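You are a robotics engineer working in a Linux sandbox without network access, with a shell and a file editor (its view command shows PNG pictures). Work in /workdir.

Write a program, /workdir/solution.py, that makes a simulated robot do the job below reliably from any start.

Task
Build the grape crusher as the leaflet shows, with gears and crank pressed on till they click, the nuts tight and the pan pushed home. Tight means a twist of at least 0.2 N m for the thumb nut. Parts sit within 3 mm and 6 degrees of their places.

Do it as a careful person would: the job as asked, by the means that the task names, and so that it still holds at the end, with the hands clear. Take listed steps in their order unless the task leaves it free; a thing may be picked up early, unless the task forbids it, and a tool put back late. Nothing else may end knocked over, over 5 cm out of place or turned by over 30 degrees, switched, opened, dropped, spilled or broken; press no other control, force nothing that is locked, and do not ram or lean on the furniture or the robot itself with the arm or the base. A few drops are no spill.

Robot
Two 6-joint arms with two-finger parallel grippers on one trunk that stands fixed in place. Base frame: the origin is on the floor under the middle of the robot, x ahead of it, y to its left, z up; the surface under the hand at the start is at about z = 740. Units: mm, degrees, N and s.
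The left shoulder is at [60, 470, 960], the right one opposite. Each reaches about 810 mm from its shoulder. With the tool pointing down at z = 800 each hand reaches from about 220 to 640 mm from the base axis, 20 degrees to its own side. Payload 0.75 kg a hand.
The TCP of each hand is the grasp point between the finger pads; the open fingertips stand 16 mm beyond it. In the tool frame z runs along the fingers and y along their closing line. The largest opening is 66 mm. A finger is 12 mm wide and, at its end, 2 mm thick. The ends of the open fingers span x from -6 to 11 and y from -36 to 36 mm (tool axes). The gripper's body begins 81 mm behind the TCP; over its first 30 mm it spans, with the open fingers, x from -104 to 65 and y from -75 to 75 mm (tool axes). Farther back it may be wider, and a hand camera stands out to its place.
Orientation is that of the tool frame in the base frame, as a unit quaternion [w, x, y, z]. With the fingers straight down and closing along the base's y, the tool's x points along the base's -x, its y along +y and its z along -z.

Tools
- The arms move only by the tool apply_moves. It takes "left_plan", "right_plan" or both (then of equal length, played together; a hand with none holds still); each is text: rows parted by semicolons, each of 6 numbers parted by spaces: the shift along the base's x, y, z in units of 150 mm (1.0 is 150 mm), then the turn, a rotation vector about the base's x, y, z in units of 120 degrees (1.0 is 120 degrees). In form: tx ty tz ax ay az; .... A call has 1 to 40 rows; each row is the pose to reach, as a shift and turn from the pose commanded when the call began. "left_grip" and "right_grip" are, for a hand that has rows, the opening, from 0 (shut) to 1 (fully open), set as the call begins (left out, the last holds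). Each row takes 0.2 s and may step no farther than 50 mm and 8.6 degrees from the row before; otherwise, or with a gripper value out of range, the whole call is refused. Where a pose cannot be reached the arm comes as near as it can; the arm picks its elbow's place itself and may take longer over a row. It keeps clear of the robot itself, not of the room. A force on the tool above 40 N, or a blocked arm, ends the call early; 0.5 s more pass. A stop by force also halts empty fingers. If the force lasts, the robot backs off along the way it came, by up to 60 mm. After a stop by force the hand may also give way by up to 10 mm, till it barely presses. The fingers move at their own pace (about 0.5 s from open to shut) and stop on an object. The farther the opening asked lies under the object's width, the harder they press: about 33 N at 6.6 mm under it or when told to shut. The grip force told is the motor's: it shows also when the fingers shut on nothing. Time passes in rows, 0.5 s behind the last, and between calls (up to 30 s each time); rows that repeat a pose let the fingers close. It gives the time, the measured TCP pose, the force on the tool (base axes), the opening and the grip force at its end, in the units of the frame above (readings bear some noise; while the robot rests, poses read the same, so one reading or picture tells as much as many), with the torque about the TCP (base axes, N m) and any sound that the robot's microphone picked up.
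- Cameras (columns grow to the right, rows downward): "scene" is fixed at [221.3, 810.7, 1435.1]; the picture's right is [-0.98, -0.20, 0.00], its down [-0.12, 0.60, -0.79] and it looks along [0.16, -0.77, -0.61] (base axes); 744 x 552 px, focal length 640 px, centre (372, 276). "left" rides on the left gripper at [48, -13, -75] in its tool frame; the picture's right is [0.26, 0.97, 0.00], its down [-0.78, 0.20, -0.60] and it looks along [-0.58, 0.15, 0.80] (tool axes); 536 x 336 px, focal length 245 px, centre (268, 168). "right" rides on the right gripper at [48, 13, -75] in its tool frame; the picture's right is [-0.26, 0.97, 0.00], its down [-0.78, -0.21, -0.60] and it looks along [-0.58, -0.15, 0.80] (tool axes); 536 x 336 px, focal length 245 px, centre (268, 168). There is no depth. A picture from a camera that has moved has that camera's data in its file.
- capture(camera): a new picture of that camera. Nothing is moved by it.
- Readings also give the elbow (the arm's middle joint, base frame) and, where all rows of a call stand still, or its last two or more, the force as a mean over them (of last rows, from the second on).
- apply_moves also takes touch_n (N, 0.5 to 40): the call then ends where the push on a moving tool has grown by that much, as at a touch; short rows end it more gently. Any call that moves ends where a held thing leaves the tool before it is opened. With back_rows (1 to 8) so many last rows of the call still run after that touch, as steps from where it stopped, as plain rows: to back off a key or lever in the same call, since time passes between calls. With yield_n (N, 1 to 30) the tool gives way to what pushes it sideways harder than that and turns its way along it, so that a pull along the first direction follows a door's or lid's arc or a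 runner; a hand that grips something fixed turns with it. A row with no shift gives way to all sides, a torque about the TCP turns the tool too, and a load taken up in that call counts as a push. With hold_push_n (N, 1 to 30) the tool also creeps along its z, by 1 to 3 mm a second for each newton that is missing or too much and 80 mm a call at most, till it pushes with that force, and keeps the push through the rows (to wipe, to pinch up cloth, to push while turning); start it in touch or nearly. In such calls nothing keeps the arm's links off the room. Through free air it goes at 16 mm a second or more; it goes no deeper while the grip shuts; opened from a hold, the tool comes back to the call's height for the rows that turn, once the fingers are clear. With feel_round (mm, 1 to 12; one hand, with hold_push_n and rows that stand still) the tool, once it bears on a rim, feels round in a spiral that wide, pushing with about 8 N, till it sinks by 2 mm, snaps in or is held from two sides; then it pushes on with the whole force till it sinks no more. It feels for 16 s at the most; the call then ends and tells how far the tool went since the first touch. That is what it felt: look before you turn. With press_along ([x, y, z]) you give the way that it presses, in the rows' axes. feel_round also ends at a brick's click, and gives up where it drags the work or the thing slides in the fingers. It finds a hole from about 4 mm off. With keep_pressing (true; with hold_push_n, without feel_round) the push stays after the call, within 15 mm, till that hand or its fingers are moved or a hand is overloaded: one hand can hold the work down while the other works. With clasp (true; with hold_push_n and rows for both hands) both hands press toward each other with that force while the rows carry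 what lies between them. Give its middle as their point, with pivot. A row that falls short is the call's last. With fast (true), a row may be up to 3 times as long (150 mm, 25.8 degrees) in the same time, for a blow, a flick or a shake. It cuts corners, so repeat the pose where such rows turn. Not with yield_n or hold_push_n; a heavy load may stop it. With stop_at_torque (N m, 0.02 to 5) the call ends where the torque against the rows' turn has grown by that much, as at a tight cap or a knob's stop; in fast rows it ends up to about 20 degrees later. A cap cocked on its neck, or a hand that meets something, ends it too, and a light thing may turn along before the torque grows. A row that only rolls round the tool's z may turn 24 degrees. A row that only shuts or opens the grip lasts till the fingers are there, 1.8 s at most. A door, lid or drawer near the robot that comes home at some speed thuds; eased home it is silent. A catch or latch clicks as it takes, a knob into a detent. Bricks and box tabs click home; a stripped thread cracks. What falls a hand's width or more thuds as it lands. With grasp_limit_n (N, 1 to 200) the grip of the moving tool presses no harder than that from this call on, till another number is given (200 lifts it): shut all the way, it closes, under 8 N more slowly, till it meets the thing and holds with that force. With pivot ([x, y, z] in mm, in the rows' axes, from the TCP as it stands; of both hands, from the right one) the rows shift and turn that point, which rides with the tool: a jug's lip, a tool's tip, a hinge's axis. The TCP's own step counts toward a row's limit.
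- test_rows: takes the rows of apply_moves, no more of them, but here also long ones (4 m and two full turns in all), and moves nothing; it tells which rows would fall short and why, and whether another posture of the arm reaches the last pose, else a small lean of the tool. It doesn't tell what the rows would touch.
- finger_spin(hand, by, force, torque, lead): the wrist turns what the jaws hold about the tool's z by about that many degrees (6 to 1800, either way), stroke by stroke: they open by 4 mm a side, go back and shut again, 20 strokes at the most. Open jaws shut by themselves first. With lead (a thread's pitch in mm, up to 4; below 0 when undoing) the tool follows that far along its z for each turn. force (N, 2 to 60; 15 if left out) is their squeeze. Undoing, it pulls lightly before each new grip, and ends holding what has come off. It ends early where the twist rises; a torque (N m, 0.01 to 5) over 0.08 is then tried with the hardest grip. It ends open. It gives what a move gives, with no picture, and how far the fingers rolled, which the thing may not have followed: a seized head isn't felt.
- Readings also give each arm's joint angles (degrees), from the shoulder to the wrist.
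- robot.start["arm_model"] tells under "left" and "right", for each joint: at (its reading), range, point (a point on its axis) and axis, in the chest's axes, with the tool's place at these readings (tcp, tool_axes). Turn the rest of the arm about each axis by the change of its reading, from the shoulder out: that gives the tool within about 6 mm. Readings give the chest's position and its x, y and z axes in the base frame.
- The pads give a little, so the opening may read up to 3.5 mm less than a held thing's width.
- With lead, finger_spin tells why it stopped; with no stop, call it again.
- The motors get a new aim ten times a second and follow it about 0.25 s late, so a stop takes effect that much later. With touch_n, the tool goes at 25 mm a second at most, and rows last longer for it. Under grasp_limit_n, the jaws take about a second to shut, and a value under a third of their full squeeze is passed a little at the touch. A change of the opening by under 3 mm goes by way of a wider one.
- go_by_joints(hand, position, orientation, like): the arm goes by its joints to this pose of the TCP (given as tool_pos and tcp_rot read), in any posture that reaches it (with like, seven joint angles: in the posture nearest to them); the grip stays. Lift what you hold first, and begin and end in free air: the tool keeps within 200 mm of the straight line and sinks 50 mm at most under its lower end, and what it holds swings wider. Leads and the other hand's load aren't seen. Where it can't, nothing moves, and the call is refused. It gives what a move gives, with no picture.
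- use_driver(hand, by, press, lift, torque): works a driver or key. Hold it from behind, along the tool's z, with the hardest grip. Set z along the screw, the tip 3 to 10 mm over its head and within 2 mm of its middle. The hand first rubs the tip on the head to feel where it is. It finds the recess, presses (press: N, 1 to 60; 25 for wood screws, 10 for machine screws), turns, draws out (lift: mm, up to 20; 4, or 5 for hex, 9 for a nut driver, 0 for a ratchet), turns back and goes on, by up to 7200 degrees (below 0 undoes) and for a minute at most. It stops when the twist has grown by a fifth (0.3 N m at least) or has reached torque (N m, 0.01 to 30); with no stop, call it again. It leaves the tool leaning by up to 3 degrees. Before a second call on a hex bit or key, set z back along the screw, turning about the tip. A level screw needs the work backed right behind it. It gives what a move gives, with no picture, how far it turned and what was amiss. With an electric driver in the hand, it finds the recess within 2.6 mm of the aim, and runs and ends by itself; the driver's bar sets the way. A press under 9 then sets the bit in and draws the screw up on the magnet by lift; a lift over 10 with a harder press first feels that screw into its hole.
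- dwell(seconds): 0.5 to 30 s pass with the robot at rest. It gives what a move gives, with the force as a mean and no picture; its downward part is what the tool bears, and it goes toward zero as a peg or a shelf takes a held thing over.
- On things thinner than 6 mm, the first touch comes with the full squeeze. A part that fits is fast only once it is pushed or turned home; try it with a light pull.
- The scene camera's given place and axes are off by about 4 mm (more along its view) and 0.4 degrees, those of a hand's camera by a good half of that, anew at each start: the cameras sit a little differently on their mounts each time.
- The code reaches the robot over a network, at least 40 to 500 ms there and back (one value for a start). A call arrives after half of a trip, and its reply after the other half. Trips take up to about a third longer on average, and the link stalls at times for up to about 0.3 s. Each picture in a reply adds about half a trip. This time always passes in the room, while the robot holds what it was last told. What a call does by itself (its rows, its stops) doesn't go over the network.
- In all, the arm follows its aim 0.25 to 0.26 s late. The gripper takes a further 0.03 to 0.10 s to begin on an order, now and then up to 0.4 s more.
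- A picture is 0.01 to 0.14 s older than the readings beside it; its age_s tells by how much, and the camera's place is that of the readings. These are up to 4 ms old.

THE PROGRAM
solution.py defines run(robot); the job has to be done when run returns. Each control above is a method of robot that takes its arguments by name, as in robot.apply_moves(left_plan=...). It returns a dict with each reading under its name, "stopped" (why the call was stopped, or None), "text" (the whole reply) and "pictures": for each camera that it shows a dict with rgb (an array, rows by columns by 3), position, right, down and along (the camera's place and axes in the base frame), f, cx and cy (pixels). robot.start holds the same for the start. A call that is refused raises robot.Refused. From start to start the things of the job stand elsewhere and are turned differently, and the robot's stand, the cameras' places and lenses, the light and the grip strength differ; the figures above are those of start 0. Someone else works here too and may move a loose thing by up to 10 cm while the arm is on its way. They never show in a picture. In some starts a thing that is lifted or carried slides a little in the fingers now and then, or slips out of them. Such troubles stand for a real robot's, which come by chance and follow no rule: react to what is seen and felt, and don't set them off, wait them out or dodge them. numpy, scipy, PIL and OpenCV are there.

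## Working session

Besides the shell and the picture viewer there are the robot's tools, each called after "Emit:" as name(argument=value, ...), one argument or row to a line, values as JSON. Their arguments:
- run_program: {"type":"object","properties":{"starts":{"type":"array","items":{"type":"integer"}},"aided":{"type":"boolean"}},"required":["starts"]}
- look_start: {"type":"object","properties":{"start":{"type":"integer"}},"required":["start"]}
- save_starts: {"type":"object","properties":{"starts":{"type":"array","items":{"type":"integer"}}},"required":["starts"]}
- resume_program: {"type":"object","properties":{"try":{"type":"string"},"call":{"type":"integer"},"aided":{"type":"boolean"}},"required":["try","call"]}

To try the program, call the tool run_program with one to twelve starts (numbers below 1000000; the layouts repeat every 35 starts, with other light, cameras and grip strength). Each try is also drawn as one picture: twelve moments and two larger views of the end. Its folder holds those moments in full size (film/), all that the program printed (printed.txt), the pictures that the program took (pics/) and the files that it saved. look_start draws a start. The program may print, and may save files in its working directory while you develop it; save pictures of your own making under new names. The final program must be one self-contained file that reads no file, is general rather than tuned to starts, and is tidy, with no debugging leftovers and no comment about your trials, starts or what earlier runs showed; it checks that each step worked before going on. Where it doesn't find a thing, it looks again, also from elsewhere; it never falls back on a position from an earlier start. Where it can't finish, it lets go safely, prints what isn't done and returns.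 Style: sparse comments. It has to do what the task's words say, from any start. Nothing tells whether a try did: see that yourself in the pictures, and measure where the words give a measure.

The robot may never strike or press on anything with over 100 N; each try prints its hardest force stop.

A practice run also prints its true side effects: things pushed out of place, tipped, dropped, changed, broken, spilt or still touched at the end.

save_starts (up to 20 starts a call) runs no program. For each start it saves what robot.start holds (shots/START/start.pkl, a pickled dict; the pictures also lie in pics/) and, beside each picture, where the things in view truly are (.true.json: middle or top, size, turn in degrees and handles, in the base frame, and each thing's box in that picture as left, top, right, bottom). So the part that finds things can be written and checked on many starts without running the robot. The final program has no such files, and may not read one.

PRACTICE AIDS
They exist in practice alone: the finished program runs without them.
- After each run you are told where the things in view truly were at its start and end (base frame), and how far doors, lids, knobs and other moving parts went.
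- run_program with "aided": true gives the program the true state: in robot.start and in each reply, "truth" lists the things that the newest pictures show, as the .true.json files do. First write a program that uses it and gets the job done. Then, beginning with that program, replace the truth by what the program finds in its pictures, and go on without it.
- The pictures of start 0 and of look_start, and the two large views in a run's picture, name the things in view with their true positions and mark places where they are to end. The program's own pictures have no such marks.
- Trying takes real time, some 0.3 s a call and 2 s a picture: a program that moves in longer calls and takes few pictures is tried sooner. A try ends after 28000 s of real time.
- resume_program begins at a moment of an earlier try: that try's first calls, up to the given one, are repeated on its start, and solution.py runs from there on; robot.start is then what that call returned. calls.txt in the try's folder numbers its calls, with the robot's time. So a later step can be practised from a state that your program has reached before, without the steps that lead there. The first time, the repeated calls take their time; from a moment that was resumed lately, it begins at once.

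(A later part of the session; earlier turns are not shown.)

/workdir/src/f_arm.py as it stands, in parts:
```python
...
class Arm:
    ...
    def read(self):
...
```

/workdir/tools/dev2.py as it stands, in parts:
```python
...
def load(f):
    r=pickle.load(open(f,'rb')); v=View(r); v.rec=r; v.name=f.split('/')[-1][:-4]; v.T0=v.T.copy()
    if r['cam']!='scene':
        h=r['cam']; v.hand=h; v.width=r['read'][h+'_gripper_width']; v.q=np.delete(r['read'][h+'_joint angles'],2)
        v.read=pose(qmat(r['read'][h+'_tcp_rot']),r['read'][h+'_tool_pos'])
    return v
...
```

```bash
cd /workdir; cat tools/off.py; cat tools/lg.sh
```

```text
exec(open('/workdir/tools/dev2.py').read())
def say(*a): print(*a)
def leg(g): return '%s:%s/w%d/lean%d' % (g.station.role, g.arm.h[0], g.width, angle(g.T[:3, 2], -Z))
_x=open('/workdir/src/x_dev.py').read(); exec(_x[_x.index('def restore'):].split('\n#--')[0])
class Still(Exception): pass
def offline(f):
    st=pickle.load(open(f,'rb')); start={}
    for h,d in st['arms'].items():
        T=fk(h,d['q']); x,y,z,w=Rotation.from_matrix(T[:3,:3]).as_quat()
        start.update({h+'_tcp_rot':[w,x,y,z],h+'_tool_pos':T[:3,3],h+'_joint angles':np.insert(d['q'],2,0),h+'_force':[0,0,0],h+'_wrist_torque':[0,0,0],h+'_gripper_width':d['width']})
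    R=type('R',(),dict(start=start))(); b=Builder(R); restore(b,st)
    for a in b.arms.values():
        def follow(path,*x,a=a,**k): a.q=np.array(path[-1]); print('  follow',a.h,len(path),a.T[:3,3])
        a.follow=follow; a.set_posture=lambda q:None
    return b
#!/bin/bash
# lg.sh dir [from-checkpoint]
sed -n "/== checkpoint ${2:-stock}/,\$p" /workdir/runs/$1/log.txt | grep -v "^  view\|    cal " | cut -c1-${W:-230}
```

```bash
cd /workdir; python - <<'P'
import os,glob,re,collections,time
B=collections.defaultdict(list)
for d in sorted(glob.glob('runs/0*_start*')):
    n=d.split('/')[1][:3]
    c=os.path.join(d,'calls.txt')
    fs=[os.path.getmtime(f) for f in glob.glob(d+'/*.pkl')]
    if not os.path.exists(c) or not fs: continue
    lines=open(c).read().strip().split('\n')
    B[n].append((len(lines),float(lines[-1].split()[1]),min(fs),max(fs)))
for n,v in list(B.items())[-18:]:
    print(n,len(v),' '.join('%d/%ds/%ds'%(x[0],x[1],x[3]-x[2]) for x in v))
P
W=170 tools/lg.sh 033_start14 long | head -70
```

```text
016 2 107/149s/203s 39/69s/89s
017 12 84/186s/204s 86/156s/184s 83/160s/183s 89/203s/220s 87/177s/206s 81/167s/192s 90/192s/216s 25/49s/56s 87/195s/221s 83/164s/189s 82/164s/187s 90/194s/229s
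018 1 421/86s/0s
019 4 115/288s/488s 161/274s/499s 107/222s/383s 190/440s/785s
020 6 105/210s/318s 69/143s/200s 115/247s/348s 148/377s/497s 89/209s/285s 90/206s/277s
021 6 132/276s/402s 430/943s/1741s 174/362s/592s 194/505s/737s 138/310s/445s 329/701s/1107s
022 2 1/0s/0s 1/0s/0s
023 2 100/166s/205s 101/188s/227s
024 1 103/236s/359s
025 3 80/238s/393s 48/129s/232s 49/131s/229s
026 1 353/860s/1026s
027 1 157/413s/398s
028 1 783/1265s/1150s
029 1 65/76s/0s
030 1 106/112s/0s
031 1 76/121s/0s
032 1 82/102s/0s
033 4 244/468s/695s 450/683s/1184s 648/1517s/2062s 626/1062s/1679s
== checkpoint long call 294 t 504.30
  inspect ('bar',) [ 593.53 -314.67  756.83] -> bar [ 591.47 -314.61  758.5 ] [0.07 0.02 1.  ] 0.52 0.76 
  best_plan bar loose [ 591.47 -314.61  758.5 ] 4.14 [('start:r/w14/l43', 'goal:r/w14/l42')] 
  close_on bar width 13.10 of 14 miss [0.36 0.07 0.67] 
    hold bar sup 0.85 size 643 change [ 1.96 -2.12  0.96 -2.88 -1.34 -0.17] width 13.10
  best_plan bar held [ 589.68 -311.24  759.89] 1.15 [('start:r/w14/l48', 'goal:r/w14/l43')] 
    hold bar sup 0.88 size 611 change [-0.11 -2.59  0.86 -0.09  0.56  0.15] width 12.90
    peck from [ 0.07 -0.18 -0.02  0.05  0.41 30.04] aside [-0.  0. -0.]
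    hold bar sup 0.86 size 606 change [-0.11  1.36  0.11  1.01  0.1  -0.7 ] width 12.90
    peck to [-0.07  0.39  6.08] left 6.08 seen [ 2.02  0.45 -0.21 -0.24  0.87  7.59] [-11.8  -9.4   7.8]
    peck from [-0.36  1.25  0.38 -1.19  0.7   7.74] aside [-0.  -0.4 -0. ]
    peck to [-0.68  0.75  5.56] left 5.56 seen [-0.62 -0.11 -0.24 -0.42  0.63  5.07] [5.  2.1 2.3]
    peck from [-0.65  0.93  0.59 -1.26  0.83  5.92] aside [ 0.2 -0.4  0. ]
    peck to [-0.98  0.95  6.39] left 6.39 seen [-1.02 -0.1  -0.02 -0.52  1.19  5.94] [3.9 2.6 0.3]
    peck from [ 0.3   0.65  0.87 -1.63  1.16  8.98] aside [ 0.2 -0.4  0. ]
    peck to [-0.99  1.07  7.59] left 7.59 seen [ 1.14  0.16 -0.25 -0.39  0.68  7.57] [-5.9 -2.2  7.8]
    peck from [-0.7   1.16  0.2  -0.72 -0.08  8.36] aside [ 0.2 -0.4  0. ]
    peck to [-1.19  1.05  6.76] left 6.76 seen [ 0.32 -0.35 -0.13 -0.45  0.9   6.64] [1.5 2.5 1.8]
    peck from [ 0.45  0.26  0.46 -0.88  0.9   9.22] aside [ 0.2 -0.4  0. ]
    peck to [-0.92  0.72  6.91] left 6.91 seen [ 1.15  0.15  0.02 -0.58  0.92  7.07] [-1.3  0.6  8.1]
    peck from [-0.97  0.99  0.72 -1.22  0.67  6.23] aside [ 0.2 -0.4  0. ]
    peck to [-1.    1.22  7.51] left 7.51 seen [ 0.63 -0.34  0.23 -0.64  1.2   7.29] [1.8 3.1 0.1]
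    peck from [ 0.55 -0.19  0.05 -0.28  0.98  9.71] aside [ 0.2 -0.4  0. ]
    peck to [-0.18  0.63  5.94] left 5.94 seen [-0.18 -0.3   0.18 -0.6   0.64  5.67] [-9.1 -1.6  3.4]
    peck from [-0.81  0.6   1.11 -1.86  0.73  6.84] aside [ 0.2 -0.6  0. ]
    hold bar sup 0.88 size 633 change [ 0.11 -1.91  0.23 -1.33  0.06  0.96] width 13.40
    peck to [-1.16  0.69  7.68] left 7.68 seen [-1.77 -0.    0.19 -0.69  0.24  6.21] [ 2.2  4.9 -0.3]
    peck from [ 0.19  0.18 -0.02 -0.56  0.13 10.31] aside [ 0.2 -0.6  0. ]
    peck to [-0.36  0.13  9.81] left 9.81 seen [ 0.82 -0.04  0.03 -0.46  0.87  9.13] [-3.2  2.7  2.9]
    peck from [-0.17  0.66  1.53 -1.82  0.81 14.41] aside [ 0.4 -0.6  0. ]
    hold bar sup 0.83 size 533 change [ 0.23 -3.06  0.27 -0.7   0.18  0.61] width 13.40
    peck to [-0.52  0.58 14.44] left 14.44 seen [-2.73  0.19  0.22 -0.1   0.54 13.57] [0.9 6.5 0.2]
    peck from [ 0.02 -0.17  0.39 -0.19  1.02 18.17] aside [ 0.2 -0.2  0. ]
    hold bar sup 0.85 size 630 change [-0.82 -1.36 -1.32 -1.16 -0.03  2.04] width 13.30
    peck to [ 0.03  1.15 16.4 ] left 16.40 seen [-0.55 -1.76  0.41  0.09  1.87 14.11] [-8.7  0.2  4.9]
    peck from [ 0.23  0.41 -0.24 -0.02  1.23 20.41] aside [ 0.2 -0.2  0. ]
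    peck to [ 0.31  0.99 18.03] left 18.03 seen [-0.14 -0.32  0.64 -0.47  1.35 16.91] [-9.3  3.6  2.6]
    peck from [ 0.54 -0.04  0.19 -0.4   1.11 19.73] aside [ 0.2 -0.4  0. ]
    hold bar sup 0.89 size 631 change [ 0.32  2.   -0.07  2.6  -0.2  -1.81] width 13.10
    peck to [0.13 0.16 9.61] left 9.61 seen [ 2.35  0.22  0.55 -0.34  0.45 12.76] [-10.6   4.8   5.6]
TROUBLE bar0 a bar does not go in
    hold bar sup 0.82 size 700 change [  0.17 -12.19   0.37 -10.24   0.24   5.46] width 13.10
  regain done t 674.80 
  best_plan bar held [ 589.68 -311.24  759.89] 6.99 [('start:r/w14/l66', 'air:r/w14/l62'), ('air:l/w14/l48', 'goal:l/w14/l48')] 
  STOP apply_moves stopped in row 6 (right hand): the force on the tool passed its limit at 40 N (the readings are from after the stop); the commanded pose is now the me
  ! hand_over the right arm was stopped on its way: stopped in row 6 (right hand): the force on the tool passed its limit at 40 N (the readings are from after the stop); 
TROUBLE bar0 the right arm was stopped on its way: stopped in row 6 (right hand): the force on the tool passed its limit at 40 N (the readings are from after the stop); t
    hold bar sup 0.77 size 598 change [ -3.27  -7.92  -0.23 -10.07   2.59   9.53] width 14.10
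  regain done t 677.70 
  best_plan bar held [ 589.68 -311.24  759.89] 7.09 [('start:r/w14/l74', 'air:r/w14/l70'), ('air:l/w14/l48', 'goal:l/w14/l48')] 
  STOP apply_moves stopped in row 6 (right hand): the force on the tool passed its limit at 40 N (the readings are from after the stop); the commanded pose is now the me
  ! hand_over the right arm was stopped on its way: stopped in row 6 (right hand): the force on the tool passed its limit at 40 N (the readings are from after the stop); 
TROUBLE bar0 the right arm was stopped on its way: stopped in row 6 (right hand): the force on the tool passed its limit at 40 N (the readings are from after the stop); t
    hold bar sup 0.70 size 591 change [-1.27  0.41 -0.13 -1.55  1.58  2.49] width 14.30
  regain done t 680.60 
  best_plan bar held [ 589.68 -311.24  759.89] 7.08 [('start:r/w14/l73', 'air:r/w14/l69'), ('air:l/w14/l48', 'goal:l/w14/l48')] 
  STOP apply_moves stopped in row 7 (right hand): the force on the tool passed its limit at 40 N (the readings are from after the stop); the commanded pose is now the me
  ! hand_over the right arm was stopped on its way: stopped in row 7 (right hand): the force on the tool passed its limit at 40 N (the readings are from after the stop); 
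TROUBLE bar0 the right arm was stopped on its way: stopped in row 7 (right hand): the force on the tool passed its limit at 40 N (the readings are from after the stop); t
GAVE UP bar0
```

```bash
cd /workdir; ls start0/pics shots | head -50 | tr '\n' ' '; python - <<'P'
import json,glob,pickle
f=sorted(glob.glob('/workdir/shots/0/pics/*scene*.true.json'))
if f:
    d=json.load(open(f[0]))
    d=d if isinstance(d,list) else d.get('things',d)
    for t in d: print({k:v for k,v in t.items() if k not in ('box',)})
import os
for r in ('033_start14','033_start9'):
    vs=sorted(glob.glob('/workdir/runs/%s/v*.pkl'%r))
    for v in vs[-60::12]:
        d=pickle.load(open(v,'rb'))
        print(r,v[-8:],[(t['name'][:12],t['centre']) for t in d['truth'] or [] if any(k in t['name'] for k in ('bar','frame','roller','block')) ][:9])
P
```

```text
shots: 0 1 10 11 12 13 14 15 16 17 18 19 2 20 21 22 23 24 25 26 27 28 29 3 30 31 32 33 34 4 5 6 7 8 9  start0/pics: 000_left.json 000_left.png 000_right.json 000_right.png 000_scene.json 000_scene.png {'name': 'mash pan', 'centre': [348.0, 315.0, 773.0], 'size': [89.0, 124.0, 44.0], 'yaw': 81.0, 'tilt': 0, 'foot_top_z': [751.0, 795.0]}
{'name': 'bearing block', 'centre': [623.0, 59.0, 748.0], 'size': [28.0, 18.0, 17.0], 'yaw': 89.0, 'tilt': 0, 'foot_top_z': [740.0, 757.0]}
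{'name': 'bearing block', 'centre': [349.0, -38.0, 748.0], 'size': [28.0, 18.0, 17.0], 'yaw': 29.0, 'tilt': 0, 'foot_top_z': [740.0, 757.0]}
{'name': 'bearing block', 'centre': [442.0, 83.0, 748.0], 'size': [28.0, 18.0, 17.0], 'yaw': -59.0, 'tilt': 0, 'foot_top_z': [740.0, 757.0]}
{'name': 'bearing block', 'centre': [472.0, 389.0, 748.0], 'size': [28.0, 18.0, 17.0], 'yaw': -45.0, 'tilt': 0, 'foot_top_z': [740.0, 757.0]}
{'name': 'short shaft roller', 'centre': [434.0, -255.0, 776.0], 'size': [40.0, 40.0, 131.0], 'yaw': -86.0, 'tilt': 90, 'foot_top_z': [753.0, 799.0]}
{'name': 'long shaft roller', 'centre': [428.0, -326.0, 776.0], 'size': [40.0, 40.0, 151.0], 'yaw': -86.0, 'tilt': 90, 'foot_top_z': [753.0, 799.0]}
{'name': 'clamp bar', 'centre': [443.0, -521.0, 749.0], 'size': [180.0, 14.0, 18.0], 'yaw': 176.0, 'tilt': 0, 'foot_top_z': [740.0, 758.0]}
{'name': 'clamp bar', 'centre': [664.0, -437.0, 747.0], 'size': [180.0, 14.0, 18.0], 'yaw': -94.0, 'tilt': 90, 'foot_top_z': [740.0, 754.0]}
{'name': 'hopper', 'centre': [601.0, 258.0, 775.0], 'size': [180.0, 114.0, 50.0], 'yaw': -15.0, 'tilt': 6, 'foot_top_z': [740.0, 810.0]}
{'name': 'gear', 'centre': [490.0, -388.0, 795.0], 'size': [47.0, 47.0, 11.0], 'yaw': -86.0, 'tilt': 90, 'foot_top_z': [772.0, 819.0]}
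{'name': 'gear', 'centre': [494.0, -452.0, 795.0], 'size': [47.0, 47.0, 11.0], 'yaw': -86.0, 'tilt': 90, 'foot_top_z': [772.0, 819.0]}
{'name': 'crank', 'centre': [366.0, 153.0, 798.0], 'size': [31.0, 64.0, 44.0], 'yaw': -90.0, 'tilt': 90, 'foot_top_z': [763.0, 833.0]}
{'name': 'thumb nut', 'centre': [304.0, -232.0, 748.0], 'size': [26.0, 26.0, 16.0], 'yaw': -22.0, 'tilt': 0, 'foot_top_z': [740.0, 756.0]}
{'name': 'thumb nut', 'centre': [560.0, -285.0, 759.0], 'size': [26.0, 26.0, 16.0], 'yaw': -61.0, 'tilt': 0, 'foot_top_z': [751.0, 767.0]}
{'name': 'thumb nut', 'centre': [315.0, -414.0, 748.0], 'size': [26.0, 26.0, 16.0], 'yaw': 32.0, 'tilt': 0, 'foot_top_z': [740.0, 756.0]}
033_start14 v041.pkl [('bearing bloc', [578.0, 21.0, 836.0]), ('bearing bloc', [577.0, -19.0, 881.0]), ('bearing bloc', [596.0, 209.0, 759.0]), ('bearing bloc', [406.0, 111.0, 748.0]), ('short shaft ', [467.0, -220.0, 776.0]), ('long shaft r', [456.0, -289.0, 776.0]), ('clamp bar', [589.0, -320.0, 760.0]), ('clamp bar', [693.0, -300.0, 750.0])]
033_start14 v053.pkl [('bearing bloc', [578.0, 21.0, 836.0]), ('bearing bloc', [578.0, -21.0, 836.0]), ('bearing bloc', [596.0, 209.0, 759.0]), ('bearing bloc', [478.0, 20.0, 879.0]), ('short shaft ', [467.0, -220.0, 776.0]), ('long shaft r', [456.0, -289.0, 776.0]), ('clamp bar', [589.0, -320.0, 760.0]), ('clamp bar', [693.0, -300.0, 750.0])]
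033_start14 v065.pkl [('bearing bloc', [578.0, 21.0, 836.0]), ('bearing bloc', [578.0, -21.0, 836.0]), ('bearing bloc', [478.0, -21.0, 836.0]), ('bearing bloc', [478.0, 21.0, 836.0]), ('short shaft ', [467.0, -220.0, 776.0]), ('long shaft r', [456.0, -289.0, 776.0]), ('clamp bar', [589.0, -320.0, 760.0]), ('clamp bar', [693.0, -300.0, 750.0])]
033_start14 v077.pkl [('bearing bloc', [578.0, 21.0, 836.0]), ('bearing bloc', [578.0, -21.0, 836.0]), ('bearing bloc', [478.0, -21.0, 836.0]), ('bearing bloc', [478.0, 21.0, 836.0]), ('short shaft ', [522.0, 22.0, 841.0]), ('long shaft r', [513.0, -20.0, 841.0]), ('clamp bar', [589.0, -319.0, 760.0]), ('clamp bar', [693.0, -300.0, 750.0])]
033_start14 v089.pkl [('bearing bloc', [578.0, 22.0, 836.0]), ('bearing bloc', [579.0, -20.0, 836.0]), ('bearing bloc', [478.0, -21.0, 836.0]), ('bearing bloc', [478.0, 21.0, 836.0]), ('short shaft ', [523.0, 22.0, 841.0]), ('long shaft r', [513.0, -20.0, 841.0]), ('clamp bar', [579.0, 1.0, 861.0]), ('clamp bar', [693.0, -300.0, 750.0])]
033_start9 v075.pkl [('bearing bloc', [291.0, 40.0, 748.0]), ('bearing bloc', [578.0, 21.0, 836.0]), ('bearing bloc', [579.0, -21.0, 858.0]), ('short shaft ', [454.0, -194.0, 776.0]), ('long shaft r', [445.0, -264.0, 776.0]), ('clamp bar', [649.0, -172.0, 749.0]), ('clamp bar', [559.0, -468.0, 749.0]), ('crusher fram', [515.0, 0.0, 811.0])]
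033_start9 v087.pkl [('bearing bloc', [291.0, 40.0, 748.0]), ('bearing bloc', [578.0, 21.0, 836.0]), ('bearing bloc', [479.0, 21.0, 836.0]), ('short shaft ', [454.0, -194.0, 776.0]), ('long shaft r', [445.0, -264.0, 776.0]), ('clamp bar', [649.0, -172.0, 749.0]), ('clamp bar', [559.0, -468.0, 749.0]), ('crusher fram', [515.0, 0.0, 811.0])]
033_start9 v099.pkl [('bearing bloc', [478.0, -21.0, 836.0]), ('bearing bloc', [578.0, 21.0, 836.0]), ('bearing bloc', [479.0, 21.0, 836.0]), ('short shaft ', [522.0, 22.0, 882.0]), ('long shaft r', [444.0, -264.0, 776.0]), ('clamp bar', [649.0, -172.0, 749.0]), ('clamp bar', [559.0, -468.0, 749.0]), ('crusher fram', [515.0, 0.0, 811.0])]
033_start9 v111.pkl [('bearing bloc', [479.0, -21.0, 836.0]), ('bearing bloc', [578.0, 21.0, 836.0]), ('short shaft ', [523.0, 21.0, 841.0]), ('long shaft r', [513.0, -20.0, 841.0]), ('clamp bar', [649.0, -172.0, 749.0]), ('clamp bar', [559.0, -468.0, 749.0]), ('roller board', [490.0, -291.0, 775.0])]
033_start9 v123.pkl [('bearing bloc', [479.0, -20.0, 836.0]), ('bearing bloc', [579.0, 21.0, 836.0]), ('bearing bloc', [478.0, 21.0, 836.0]), ('bearing bloc', [579.0, -20.0, 836.0]), ('short shaft ', [523.0, 21.0, 841.0]), ('long shaft r', [513.0, -20.0, 841.0]), ('clamp bar', [649.0, -172.0, 749.0]), ('clamp bar', [579.0, 1.0, 863.0])]
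```

```bash
cd /workdir; W=170 tools/lg.sh 033_start9 long | grep -v "peck from" | tail -42; tail -25 runs/033_start9/printed.txt | cut -c1-400
```

```text
== checkpoint long call 457 t 813.80
  inspect ('bar',) [ 654.85 -171.72  746.98] -> bar [ 654.29 -172.25  746.91] [0. 0. 1.] 0.63 0.85 
  best_plan bar loose [ 654.29 -172.25  746.91] inf [] (3.3s cpu-wall)
TROUBLE bar0 no grasp gets a bar to its place
  regain done t 825.00 
  inspect ('bar',) [ 565.57 -468.9   747.6 ] -> bar [ 565.07 -469.09  747.18] [-0.03  0.    1.  ] 0.67 0.87 
  best_plan bar loose [ 565.07 -469.09  747.18] 6.24 [('start:r/w14/l6', 'table:r/w14/l5'), ('table:r/w14/l42', 'goal:r/w14/l42')] 
  close_on bar width 13.10 of 14 miss [-0.63 -0.27  1.38] 
    hold bar sup 0.92 size 726 change [ 2.63  0.29  0.3  -1.98 -0.27  0.48] width 13.10
  best_plan bar held [ 564.81 -469.5   747.99] 6.18 [('start:r/w14/l6', 'table:r/w14/l6'), ('table:r/w14/l42', 'goal:r/w14/l42')] 
  set_down done t 862.00 
  best_plan bar loose [ 391.96 -496.84  747.  ] 3.18 [('start:r/w14/l40', 'goal:r/w14/l42')] 
  close_on bar width 13.00 of 14 miss [ 2.07  0.1  -0.85] 
    hold bar sup 0.88 size 597 change [1.42 0.87 2.53 0.55 0.74 0.31] width 13.00
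  best_plan bar held [ 390.04 -494.02  749.36] 1.25 [('start:r/w14/l40', 'goal:r/w14/l41')] 
    peck to [0.29 0.56 6.02] left 6.02 seen [ 0.85 -0.01 -0.25 -0.34 -0.25  5.96] [-5.2 -4.5  3.4]
    peck to [-0.61 -0.26  6.09] left 6.09 seen [ 1.14 -0.08 -0.55  0.16 -0.16  6.77] [ 4.2 -1.6 -2.1]
    hold bar sup 0.88 size 635 change [-0.41  1.99  0.41  1.24  0.54 -0.85] width 13.10
    peck to [-0.69  0.19  7.88] left 7.88 seen [ 2.02  0.02 -0.08 -0.44  0.25  9.6 ] [-6.3 -4.5 -0.1]
    peck to [-0.19  0.1  10.97] left 10.97 seen [-1.07  0.35 -0.3   0.35  0.14 10.4 ] [ 2.2 -2.   2.5]
    hold bar sup 0.86 size 629 change [ 0.04 -1.63  0.49 -0.17  0.41  0.23] width 13.30
    peck to [-0.39  0.73 17.  ] left 17.00 seen [-1.15  0.64 -0.02  0.59  0.12 16.82] [ 2.  -0.6  0.6]
    hold bar sup 0.87 size 598 change [ 0.12 -3.83  0.23 -2.48  0.17  2.13] width 13.40
    peck to [ 0.98  0.72 17.58] left 17.58 seen [-3.78 -0.69  0.05  0.88  0.94 14.14] [-15.8 -10.1   5. ]
    peck to [ 0.23  0.2  17.01] left 17.01 seen [ 0.7  -0.18  0.02  0.71 -0.41 16.9 ] [ 5.   4.4 -0.8]
    hold bar sup 0.81 size 475 change [ 0.28  2.12 -0.04  1.13 -0.25 -0.44] width 13.10
    peck to [ 0.47 -0.95  5.31] left 5.31 seen [ 2.78  0.01  0.11 -0.26 -0.17  5.96] [1.4 0.8 6. ]
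    peck to [ 0.03 -0.07  3.42] left 3.42 seen [ 0.96  0.04  0.01  0.14 -0.44  4.32] [-11.3  -6.3   4.2]
    peck to [-0.04  0.18  3.62] left 3.62 seen [ 0.98 -0.47  0.03  0.12 -0.3   4.45] [8.1 4.2 1.3]
    peck to [ 0.23 -0.68  3.71] left 3.71 seen [ 1.53 -0.65 -0.    0.1  -0.28  4.48] [ 0.  -0.2  5.1]
    hold bar sup 0.89 size 600 change [-0.1   1.72  0.05  1.65  0.13 -0.58] width 13.30
    peck to [ 0.23 -1.17  3.3 ] left 3.30 seen [ 2.12  0.05 -0.14  0.06 -0.3   4.43] [-2.9 -2.   4.2]
    hold bar sup 0.89 size 614 change [-0.19  1.93 -0.    1.3   0.18 -1.49] width 13.30
    peck to [-0.08 -0.43  2.7 ] left 2.70 seen [ 2.05 -0.66  0.13  0.1  -0.1   4.81] [-7.2 -3.1  1.9]
    hold bar sup 0.87 size 624 change [-0.17  2.23 -0.24  1.03 -0.08 -1.73] width 13.40
    peck to [0.48 0.87 2.58] left 2.58 seen [ 2.47 -0.24  0.27  0.11  0.33  4.68] [-7.5 -5.   5.7]
TROUBLE bar0 a bar does not go in
  ! regain a pose is out of reach
TROUBLE bar0 a pose is out of reach
  ! regain a pose is out of reach
TROUBLE bar0 a pose is out of reach
GAVE UP bar0
```

```bash
cd /workdir; python - <<'P'
import glob,pickle
for r in ('033_start9','033_start14'):
    vs=sorted(glob.glob('/workdir/runs/%s/v*.pkl'%r))
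    out=[]
    for v in vs:
        d=pickle.load(open(v,'rb'))
        for t in d['truth'] or []:
            if 'bar' in t['name'] and 800<t['centre'][2]<890: out.append((v[-7:-4],t['centre'][2],t.get('tilt'),bool(d['hold'])))
    print(r,out)
P
```

```text
033_start9 [('120', 888.0, 3, True), ('121', 860.0, 5, True), ('122', 860.0, 5, True), ('123', 863.0, 4, True), ('124', 864.0, 6, True), ('125', 870.0, 6, True), ('126', 866.0, 9, True), ('127', 869.0, 7, True), ('128', 860.0, 5, True), ('129', 858.0, 5, True), ('130', 858.0, 6, True), ('131', 858.0, 5, True), ('132', 858.0, 4, True), ('133', 858.0, 4, True), ('134', 858.0, 3, True)]
033_start14 [('083', 889.0, 2, True), ('084', 862.0, 2, True), ('085', 860.0, 3, True), ('086', 861.0, 3, True), ('087', 862.0, 3, True), ('088', 861.0, 4, True), ('089', 861.0, 5, True), ('090', 862.0, 5, True), ('091', 860.0, 6, True), ('092', 861.0, 6, True), ('093', 862.0, 7, True), ('094', 866.0, 8, True), ('095', 865.0, 9, True), ('096', 869.0, 6, True), ('097', 865.0, 3, True), ('098', 878.0, 10, True), ('099', 885.0, 14, True), ('100', 883.0, 11, True)]
```

```bash
cd /workdir; grep -l "feel_round" runs/*/solution.py | head; W=150 tools/lg.sh 033_start17 pan | grep -v "best_plan bl.* held\|inspect\|close_on" | head -75
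```

```text
runs/019_start0/solution.py
runs/019_start10/solution.py
runs/019_start3/solution.py
runs/019_start9/solution.py
runs/020_start10/solution.py
runs/020_start14/solution.py
runs/020_start16/solution.py
runs/020_start17/solution.py
runs/020_start3/solution.py
runs/020_start9/solution.py
== checkpoint pan call 170 t 435.50
  best_plan block loose [348.9  171.02 758.88] 8.52 [('start:l/w18/l0', 'table:l/w18/l0'), ('table:l/w27/l48', 'goal:l/w27/l48')] (5.2s cpu-wall)
  set_down done t 487.50 
  best_plan block loose [454.25 354.56 760.11] 4.73 [('start:l/w27/l48', 'goal:l/w27/l48')] 
    hold block sup 0.78 size 366 change [ 0.47 -2.    0.7   0.45 -0.44  0.99] width 26.90
    frame [-0.1   0.15 -0.06 -0.31  0.04  1.57]
    peck from [ 0.58  0.32 -0.    0.95  0.44  7.03] aside [-0.  0. -0.]
    hold block sup 0.76 size 357 change [-0.43 -4.37 -0.25  0.23  0.01 -1.02] width 26.90
    peck to [ 0.57 -0.01 -1.22] left -1.22 seen [-0.46  4.44 -0.53 -0.04 -0.08 -0.52] [ 0.5 -0.1  1.2]
    found block 0.74 266 [-0.7   1.15 -0.51 -1.15  0.17  1.86]
    found block 0.74 243 [-0.99  0.75 -0.48 -0.7   0.77  1.39]
== checkpoint block0 call 215 t 537.00
  best_plan block loose [521.94 142.94 748.3 ] 11.56 [('start:l/w27/l15', 'table:l/w27/l14'), ('table:r/w27/l42', 'goal:r/w27/l42')] 
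    hold block sup 0.65 size 384 change [-0.07  1.35 -0.29 -0.1  -0.06  0.34] width 26.90
  set_down done t 579.60 
  best_plan block loose [354.27  54.97 747.99] 4.88 [('start:r/w27/l42', 'goal:r/w27/l42')] 
    hold block sup 0.62 size 348 change [ 0.35  7.51  1.06 -1.75 -0.19  0.12] width 26.80
    frame [ 0.14  0.02  0.13 -0.51 -0.16  1.94]
TROUBLE block1 a pose is out of reach
    hold block sup 0.54 size 314 change [ 0.43  1.18 -0.26 -0.15 -0.07  0.39] width 26.80
  regain done t 616.30 
    hold block sup 0.80 size 347 change [ 0.13 -8.87  0.02  2.08  0.14 -1.18] width 26.80
  set_down done t 630.30 
  set_down done t 641.80 
  best_plan block loose [ 394.65 -365.92  759.34] 4.47 [('start:r/w27/l48', 'goal:r/w27/l48')] 
    hold block sup 0.61 size 356 change [-0.54  0.12 -0.71 -0.13  0.16 -0.17] width 27.00
    hold block sup 0.62 size 353 change [ 0.27 -0.2   0.21 -0.31 -0.05  0.37] width 27.00
    peck from [-0.34  0.77 -0.29 -0.24 -0.05  7.2 ] aside [-0.  0. -0.]
    hold block sup 0.55 size 349 change [-0.59  6.62  0.56 -0.75  0.   -1.03] width 27.00
    peck to [ 0.37 -0.39 -1.12] left -1.12 seen [-0.   -6.59 -0.92 -1.19 -0.4  -0.73] [-5.7 -6.   0.4]
    found block 0.59 260 [-0.23  0.95  0.36 -0.06  0.03  0.29]
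== checkpoint block1 call 285 t 690.30
  best_plan block loose [ 552.94 -545.45  747.9 ] 3.40 [('start:r/w18/l24', 'goal:r/w18/l23')] 
    hold block sup 0.87 size 271 change [ 1.53 -1.24  0.28 -0.66 -0.17  2.6 ] width 17.30
    hold block sup 0.86 size 282 change [-1.32 -2.02 -0.18  0.69  0.27 -1.74] width 17.30
    peck from [-0.18  0.47  0.23  0.18  0.8  29.81] aside [-0.  0. -0.]
    peck to [ 0.49  0.93 28.36] left 28.36 seen [ 0.47  0.    0.06  0.46  1.02 28.55] [2.9 2.2 3.5]
    peck from [ 0.04 -0.02 -0.22 -0.15 -0.68 30.28] aside [-0.  -0.2 -0. ]
    peck to [0.14 0.17 2.78] left 2.78 seen [0.66 0.26 0.32 0.06 0.18 1.17] [ 1.  -2.2  7. ]
    peck from [-0.24  0.15  0.34 -0.62 -0.47  4.43] aside [-0.2 -0.4 -0. ]
    peck to [-0.28 -0.25  0.99] left 0.99 seen [-0.46  0.42  0.33 -0.14 -0.03  0.99] [-3.1 -3.4  1.4]
    found block 0.69 340 [ 0.43  0.3  -0.62  0.06 -0.2   4.91]
    found block 0.78 306 [ 0.1  -0.08  0.11 -1.91  0.43  2.77]
    found block 0.77 541 [ 0.56  0.3   0.17 -0.33  0.61  0.77]
== checkpoint block2 call 327 t 765.10
  best_plan block loose [437.93 463.82 747.34] 4.38 [('start:l/w27/l42', 'goal:l/w27/l42')] 
    hold block sup 0.69 size 379 change [ 0.46  4.33 -3.3   0.04  0.02 -1.29] width 27.40
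    peck from [ 0.45  0.19  0.03  0.83 -0.06  6.66] aside [-0.  0. -0.]
    hold block sup 0.65 size 366 change [-0.04 -1.57 -1.73 -0.18  0.03 -1.02] width 27.40
    peck to [ 1.67 -1.18  4.66] left 4.66 seen [-0.85  1.06  1.19  1.07 -1.53  5.74] [-0.3  0.6  8. ]
    peck from [ 0.88  0.15 -0.34 -2.48 -3.63  8.34] aside [-0.  0. -0.]
    hold block sup 0.61 size 377 change [ 0.73 -2.23 -0.85  0.5  -0.12 -1.94] width 27.40
    peck to [ 1.77 -0.63  4.49] left 4.49 seen [-0.32  1.47  1.15  0.23 -0.47  6.19] [0.6 0.7 4.5]
    peck from [-0.12 -0.17  0.05  0.16  0.16  6.06] aside [-0.  0. -0.]
    hold block sup 0.53 size 390 change [ 0.09 -2.02 -2.1   0.88 -0.1  -3.17] width 27.40
    peck to [ 1.41 -0.08  4.06] left 4.06 seen [-1.48  1.61  1.65 -0.06  0.3   7.09] [ 0.6 -0.4  4.6]
    peck from [-0.2  -0.06 -0.05  0.28  0.35  6.64] aside [-0.  0. -0.]
    hold block sup 0.52 size 397 change [ 0.7  -2.   -0.57  0.84 -0.16 -2.03] width 27.40
    peck to [ 0.61 -0.52  5.9 ] left 5.90 seen [ 0.26  1.57  1.27 -0.26 -0.06  8.06] [-6.   8.7  7.5]
    peck from [ 0.14  0.11  0.16 -0.31  0.48  7.94] aside [-0.2  0.2 -0. ]
    hold block sup 0.53 size 394 change [ 0.56 -3.06 -1.    0.14 -0.07 -1.15] width 27.40
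    peck to [ 0.26 -0.12  7.78] left 7.78 seen [ 0.13  2.28  1.48 -0.77 -0.14  8.53] [-4.3  2.9 12.5]
    peck from [ 0.12  0.1   0.54 -0.94  0.11  8.45] aside [-0.4  0.2 -0. ]
  ! see_hold a block has gone astray
TROUBLE block3 a block has gone astray
  ! regain not found: block
TROUBLE block3 not found: block
  ! regain not found: block
TROUBLE block3 not found: block
  ! regain not found: block
TROUBLE block3 not found: block
GAVE UP block3
```

```bash
cd /workdir; grep -h -B6 -A6 "feel_round" runs/020_start3/solution.py | head -50; grep -h -i "felt\|feel\|spiral" runs/019_start*/log.txt runs/020_start*/log.txt | cut -c1-250 | head -12
```

```text
            for _ in range(3):
                if short() > 0.5:
                    arm.shift(goal + way * 0.5, point, way, free=False)
        say('    seat pressed', gap(inv(F) @ arm.T @ arm.hold, local), arm.force, float(short()))
        for _ in range(2):
            if short() > 2:
                self.press(arm, way, max(force, 8), feel_round=3)
                say('    seat felt', gap(inv(F) @ arm.T @ arm.hold, local), arm.force, float(short()))
        if short() > 2.5:
            raise Trouble('a %s does not go in' % arm.held.kind)
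        return F

    def found_at(self, thing, view, local, rises=(0,), way=Z):
```

```bash
cd /workdir; grep -h "seat " runs/019_start*/log.txt runs/020_start*/log.txt | cut -c1-200 | head -20; grep -h -A14 "def press(" runs/020_start3/solution.py; grep -l "hold_push_n" runs/*/solution.py | cut -d/ -f2 | cut -c1-3 | uniq | tr '\n' ' '
```

```text
    def press(self, arm, way, force, seconds=1.0, **options):
        stop = arm.send([arm.aim] * round(seconds * 5), free=False, hold_push_n=force, press_along=list(way), **options)
        arm.aim, arm.adrift = arm.q.copy(), True
        return stop

    def seat(self, arm, local, lead, way, depth, force=6, bottom=True, turn=1.3):
        """Slides the held part in along a way from where it could first touch, feeling round where it sticks."""
        F = self.line_up(arm, shifted(local, -way * (depth + 5)), lead, way, turn)
        point, goal, way = put(arm.hold, lead), put(F @ local, lead), F[:3, :3] @ way

        def short():
            return (goal - put(arm.T, point)) @ way

        arm.shift(goal - way * (depth + 1.5), point, way)
        say('    seat at entry', gap(inv(F) @ arm.T @ arm.hold, local), arm.force)
019 020 021 022 023 024 025 026 027 
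```

```bash
cd /workdir; grep -h "STOP" runs/0[123]*/log.txt | sed 's/row [0-9]*//; s/(left hand)\|(right hand)//' | cut -c1-130 | sort | uniq -c | sort -rn | head; grep -h "TEXT" runs/0[23]*/log.txt | cut -d' ' -f5- | sed 's/[0-9.]*//g' | cut -c1-120 | sort | uniq -c | sort -rn | head; grep -l "astray\|thud" runs/0*/log.txt; W=170 tools/lg.sh 033_start17 | head -32
```

```text
     14   STOP apply_moves stopped in  : it sank and bears again, or is held from two sides; the commanded pose is now the measured one
      7   STOP apply_moves stopped in  : the arm was blocked (hand on something outside); the commanded pose is now the measured one
      6   STOP apply_moves stopped in  : the force on the tool passed its limit at 40 N (the readings are from after the stop); the comman
      2   STOP apply_moves stopped in  : the force on the tool passed its limit at 42 N (the readings are from after the stop); the comman
      1   STOP finger_spin the grip shut on nothing
      1   STOP apply_moves stopped in  : the held thing left the tool; the commanded pose is now the measured one
      1   STOP apply_moves stopped in  : the force on the tool passed its limit at 44 N (the readings are from after the stop); the comman
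      1   STOP apply_moves stopped in  : the force on the tool passed its limit at 44 N (the readings are from after the stop) (hand on th
      1   STOP apply_moves stopped in  : the arm was blocked; the commanded pose is now the measured one
      1   STOP apply_moves stopped in  : the arm was blocked (forearm on something outside); the commanded pose is now the measured one
     42 right hand out of reach, approached as far as the arm can: row  (row : joint  at its end ( is at the shoulder); short by
      1 heard: thud
      1 heard: snap
runs/020_start10/log.txt
runs/033_start17/log.txt
== checkpoint stock call 51 t 139.40
  inspect ('block',) [364.53  18.73 749.68] -> 
TROUBLE pan a block was not where it had been seen
  regain done t 252.10 
  inspect ('block',) [377.25 -75.65 746.94] -> block [377.01 -75.99 747.5 ] [0.01 0.01 1.  ] 0.51 0.75 
  best_plan block loose [377.01 -75.99 747.5 ] 1.05 [('start:r/w18/l0', 'table:r/w18/l0')] (4.3s cpu-wall)
  close_on block width 17.20 of 18 miss [-0.88 -0.96 -0.72] 
  best_plan block held [376.73 -77.23 748.68] 0.44 [('start:r/w18/l2', 'table:r/w18/l0')] 
    hold block sup 0.83 size 337 change [-0.52  2.78  0.58  0.19  0.1  -0.  ] width 17.20
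  set_down done t 326.60 
  inspect ('pan',) [433.29 317.52 771.03] -> pan [431.4  316.69 772.26] [0.   0.02 1.  ] 0.76 0.81 
  best_plan pan loose [431.4  316.69 772.26] 0.97 [('start:l/w16/l20', 'goal:l/w16/l17')] 
  close_on pan width 17.50 of 16 miss [-0.83 -0.38 -1.53] 
    hold pan sup 0.60 size 611 change [ 1.57 -0.84 -0.87 -0.71  0.06  0.02] width 17.50
  best_plan pan held [432.1  317.5  771.91] 0.46 [('start:l/w16/l19', 'goal:l/w16/l17')] 
    hold pan sup 0.54 size 611 change [ 0.37 -0.02  0.13  1.93 -0.66 -1.22] width 17.50
    hold pan sup 0.65 size 596 change [-0.75 -4.06  0.46 -0.91 -0.51 -5.42] width 17.50
    peck from [  0.34   0.21  -0.54 -48.76   1.01   0.69] aside [ 0.  0. -0.]
    hold pan sup 0.65 size 396 change [-0.34 -6.2   0.43 -1.73 -0.37 -5.54] width 17.50
    peck to [ 0.43  0.47 -2.59] left -0.43 seen [ 0.19 -5.73 -0.07  0.57 -0.36  3.38] [-0.9 -0.2 -1.1]
    poke plan left 1.27 6.05 [ 0.87  0.   -0.5 ] [-79.6   0.   31. ]
    poke left [-81.02  -5.31  30.31] [-9.8  5.7  3.8] 1.42
    found pan 0.58 524 [ 0.28  0.63  1.33 -3.55 -0.82  0.24]
    found pan 0.78 333 [-0.17 -0.1   0.27  0.13 -0.08  0.13]
== checkpoint pan call 170 t 435.50
  inspect ('block',) [349.12 171.37 760.08] -> block [348.9  171.02 758.88] [0. 0. 1.] 0.61 0.83 
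  best_plan block loose [348.9  171.02 758.88] 8.52 [('start:l/w18/l0', 'table:l/w18/l0'), ('table:l/w27/l48', 'goal:l/w27/l48')] (5.2s cpu-wall)
  close_on block width 17.10 of 18 miss [ 0.13  0.16 -0.72] 
  best_plan block held [348.61 169.93 760.02] 8.11 [('start:l/w18/l0', 'table:l/w18/l0'), ('table:l/w27/l48', 'goal:l/w27/l48')] 
  set_down done t 487.50 
  best_plan block loose [454.25 354.56 760.11] 4.73 [('start:l/w27/l48', 'goal:l/w27/l48')] 
  close_on block width 26.90 of 27.80 miss [-0.36 -1.04  1.06] 
```

```bash
cd /workdir; grep -l "left the tool" runs/0*/log.txt; for f in $(grep -l "left the tool" runs/0*/log.txt); do grep -v "^  view\|    cal " $f | grep -B5 -A5 "left the tool" | cut -c1-200; done; grep -h -B3 -A3 "thud" runs/020_start10/log.txt runs/033_start17/log.txt| cut -c1-160 | head -12; sed -n '/checkpoint stock/,/regain done/p' runs/033_start17/log.txt | grep -v "  cal" | cut -c1-140 | head -20
```

```text
runs/027_start14/log.txt
3 w 23.40 e [ 0.04 -1.76 -0.29 -0.24  0.26  0.64] F [-4.5 -4.8 -8.1] M [ 0.16 -0.18  0.09] tip [-48.06 -79.96 141.64] [-50.61 -77.44 140.56] [([478.0, -80.0, 879.0], -72.0, 0)] None
4 w 23.90 e [ 0.09 -2.26 -0.31 -0.17  0.18  0.48] F [ 4.4  3.8 -4.7] M [0.02 0.02 0.06] tip [-49.87 -79.93 136.87] [-50.86 -78.84 136.26] [([478.0, -80.0, 878.0], 17.0, 0)] None
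5 w 23.20 e [ 0.06 -2.5  -0.17 -0.03 -0.1   0.31] F [ 3.9  3.5 -2.6] M [ 0.18 -0.14  0.1 ] tip [-50.97 -80.26 135.67] [-50.9  -80.14 134.83] [([478.0, -80.0, 877.0], 107.0, 0)] None
6 w 23.40 e [ 0.25 -2.45 -0.02 -0.05 -0.3   0.53] F [1.4 0.4 1.4] M [ 0.15 -0.22  0.07] tip [-51.49 -80.29 134.82] [-50.9  -80.83 133.94] [([478.0, -80.0, 877.0], -163.0, 0)] None
7 w 24.20 e [-0.05 -2.02 -0.68 -0.02  0.67  1.07] F [ 8.8  8.3 -0.4] M [-0.07  0.03  0.51] tip [-50.54 -80.06 135.69] [-50.54 -77.82 134.94] [([478.0, -80.0, 876.0], -63.0, 0)] None
  STOP apply_moves stopped in row 17 (right hand): the held thing left the tool; the commanded pose is now the measured one
8 w 23.10 e [0. 0. 0. 0. 0. 0.] F [2.1 2.4 0.5] M [-0.01  0.06 -0.03] tip [-48.68 -80.12 135.5 ] [-39.24 -97.4  134.6 ] [([478.0, -80.0, 876.0], -59.0, 0)] stopped in row 17 (right hand): the held thi
  view 28 right t 149.50 call 64
  inspect ('block',) [319.36 -55.87 747.87] -> block [319.7  -54.43 747.95] [-0.01  0.02  1.  ] 0.52 0.72 
  plan block loose [319.7  -54.43 747.95] 0.95 [('start:r/w18/lean0', 'table:r/w18/lean0')] (3.6s cpu-wall)
  TEXT 65 heard: thud
  view 29 right t 160.60 call 67
  refit block True [320.19 -53.18 748.35] 
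  close_on block width 17.20 of 18 miss [ 0.28 -0.51  0.46 -0.42 -1.6  -1.46] [-0.8 -1.3  1.3] 
== checkpoint stock call 51 t 139.40
  view 23 right t 155.30 call 53
  view 24 right t 159.80 call 55
  inspect ('block',) [364.53  18.73 749.68] -> 
  view 25 right t 164.30 call 57
  view 26 right t 169.40 call 59
  view 27 left t 181.30 call 62
  view 28 left t 187.20 call 64
  view 29 left t 190.70 call 66
  view 30 left t 194.70 call 68
  view 31 left t 197.80 call 70
  view 32 left t 201.40 call 72
  view 33 left t 206.30 call 74
  view 34 left t 211.70 call 76
  view 35 right t 221.10 call 79
  view 36 right t 224.80 call 81
  view 37 right t 228.50 call 83
  view 38 right t 232.50 call 85
  view 39 right t 237.10 call 87
  view 40 right t 242.40 call 89
```

```bash
cd /workdir; sed -n '/^def run/,$p' runs/027_start14/solution.py | grep -v "^STATE" | cut -c1-260 | head -50; grep -v "^  view\|    cal " runs/027_start14/log.txt | tail -14 | cut -c1-230; grep -i -h "nut" runs/027_start14/printed.txt | cut -c1-300 | tail -5
```

```text
def run(robot):
    b = resumed(robot)
    arm = b.arms['right']
    F = b.frame.T
    nut = arm.held
    stud = put(F, [-50, -80, 142])
    def place(az, z):
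        R = leaning(az, 0, 0)
        return pose(R, stud + Z * (z + 2.5 - 4) - R @ TIP)
    z = 0
    lo, hi = -175 - 280, -175
    for k in range(12):
        if k:
            arm.follow([arm.joints(place(a, z)) for a in np.linspace(lo, hi, 28)], grip=36)
            arm.settle(place(hi, z), TIP, 0.8, Z, 2)
            arm.grip(0)
        w = arm.width
        p0 = put(inv(F) @ arm.T, TIP)
        if w < 20: break
        if k == 0:
            T0 = arm.T
            path = [arm.joints(about(stud, rot(Z, -a)) @ T0) for a in np.linspace(0, 280, 29)[1:]]
        else:
            path = [arm.joints(place(a, z)) for a in np.linspace(hi, lo, 29)[1:]]
        stop = arm.follow(path, free=False, force=-Z * (7 if k < 3 else 0))
        e, Fo, M = arm.aim - arm.q, arm.force, arm.torque
        p = put(inv(F) @ arm.T, TIP)
        arm.relax()
        arm.grip(36); arm.held = None; nut.state = 'built'; nut.put_at(at(*stud), 'frame')
        v = b.snap(arm, False)
        t = truth(b, 'nut')
        say(k, 'w', w, 'e', e, 'F', Fo, 'M', M, 'tip', p0, p, t, stop)
        if not t or norm(np.array(t[0][0]) - stud) > 25 or stop: break
        z = t[0][0][2] - 882
        if abs(e[5]) > 2.5: break

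AFTER = 'on'

0 w 23.30 e [ 0.18 -0.91 -0.05  0.08  0.35  0.21] F [-1.1 -1.   1.9] M [ 0.09 -0.2   0.03] tip [-50.85 -80.02 138.3 ] [-50.98 -80.44 136.56] [([478.0, -80.0, 881.0], 16.0, 0)] None
1 w 24.20 e [ 0.05 -0.83 -0.72  0.01  0.96  0.44] F [6.3 3.8 3. ] M [ 0.03 -0.07  0.07] tip [-50.13 -80.13 138.93] [-50.75 -79.46 136.98] [([478.0, -80.0, 880.0], 108.0, 0)] None
2 w 24.20 e [ 0.11 -1.08  0.2  -0.06  0.2   0.39] F [3.  2.7 2.3] M [ 0.16 -0.2   0.07] tip [-50.21 -80.   136.93] [-50.51 -79.21 134.89] [([478.0, -80.0, 880.0], -162.0, 0)] None
3 w 23.40 e [ 0.04 -1.76 -0.29 -0.24  0.26  0.64] F [-4.5 -4.8 -8.1] M [ 0.16 -0.18  0.09] tip [-48.06 -79.96 141.64] [-50.61 -77.44 140.56] [([478.0, -80.0, 879.0], -72.0, 0)] None
4 w 23.90 e [ 0.09 -2.26 -0.31 -0.17  0.18  0.48] F [ 4.4  3.8 -4.7] M [0.02 0.02 0.06] tip [-49.87 -79.93 136.87] [-50.86 -78.84 136.26] [([478.0, -80.0, 878.0], 17.0, 0)] None
5 w 23.20 e [ 0.06 -2.5  -0.17 -0.03 -0.1   0.31] F [ 3.9  3.5 -2.6] M [ 0.18 -0.14  0.1 ] tip [-50.97 -80.26 135.67] [-50.9  -80.14 134.83] [([478.0, -80.0, 877.0], 107.0, 0)] None
6 w 23.40 e [ 0.25 -2.45 -0.02 -0.05 -0.3   0.53] F [1.4 0.4 1.4] M [ 0.15 -0.22  0.07] tip [-51.49 -80.29 134.82] [-50.9  -80.83 133.94] [([478.0, -80.0, 877.0], -163.0, 0)] None
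7 w 24.20 e [-0.05 -2.02 -0.68 -0.02  0.67  1.07] F [ 8.8  8.3 -0.4] M [-0.07  0.03  0.51] tip [-50.54 -80.06 135.69] [-50.54 -77.82 134.94] [([478.0, -80.0, 876.0], -63.0, 0)] None
  STOP apply_moves stopped in row 17 (right hand): the held thing left the tool; the commanded pose is now the measured one
8 w 23.10 e [0. 0. 0. 0. 0. 0.] F [2.1 2.4 0.5] M [-0.01  0.06 -0.03] tip [-48.68 -80.12 135.5 ] [-39.24 -97.4  134.6 ] [([478.0, -80.0, 876.0], -59.0, 0)] stopped in row 17 (right hand): the held thing left the tool; the commande
```

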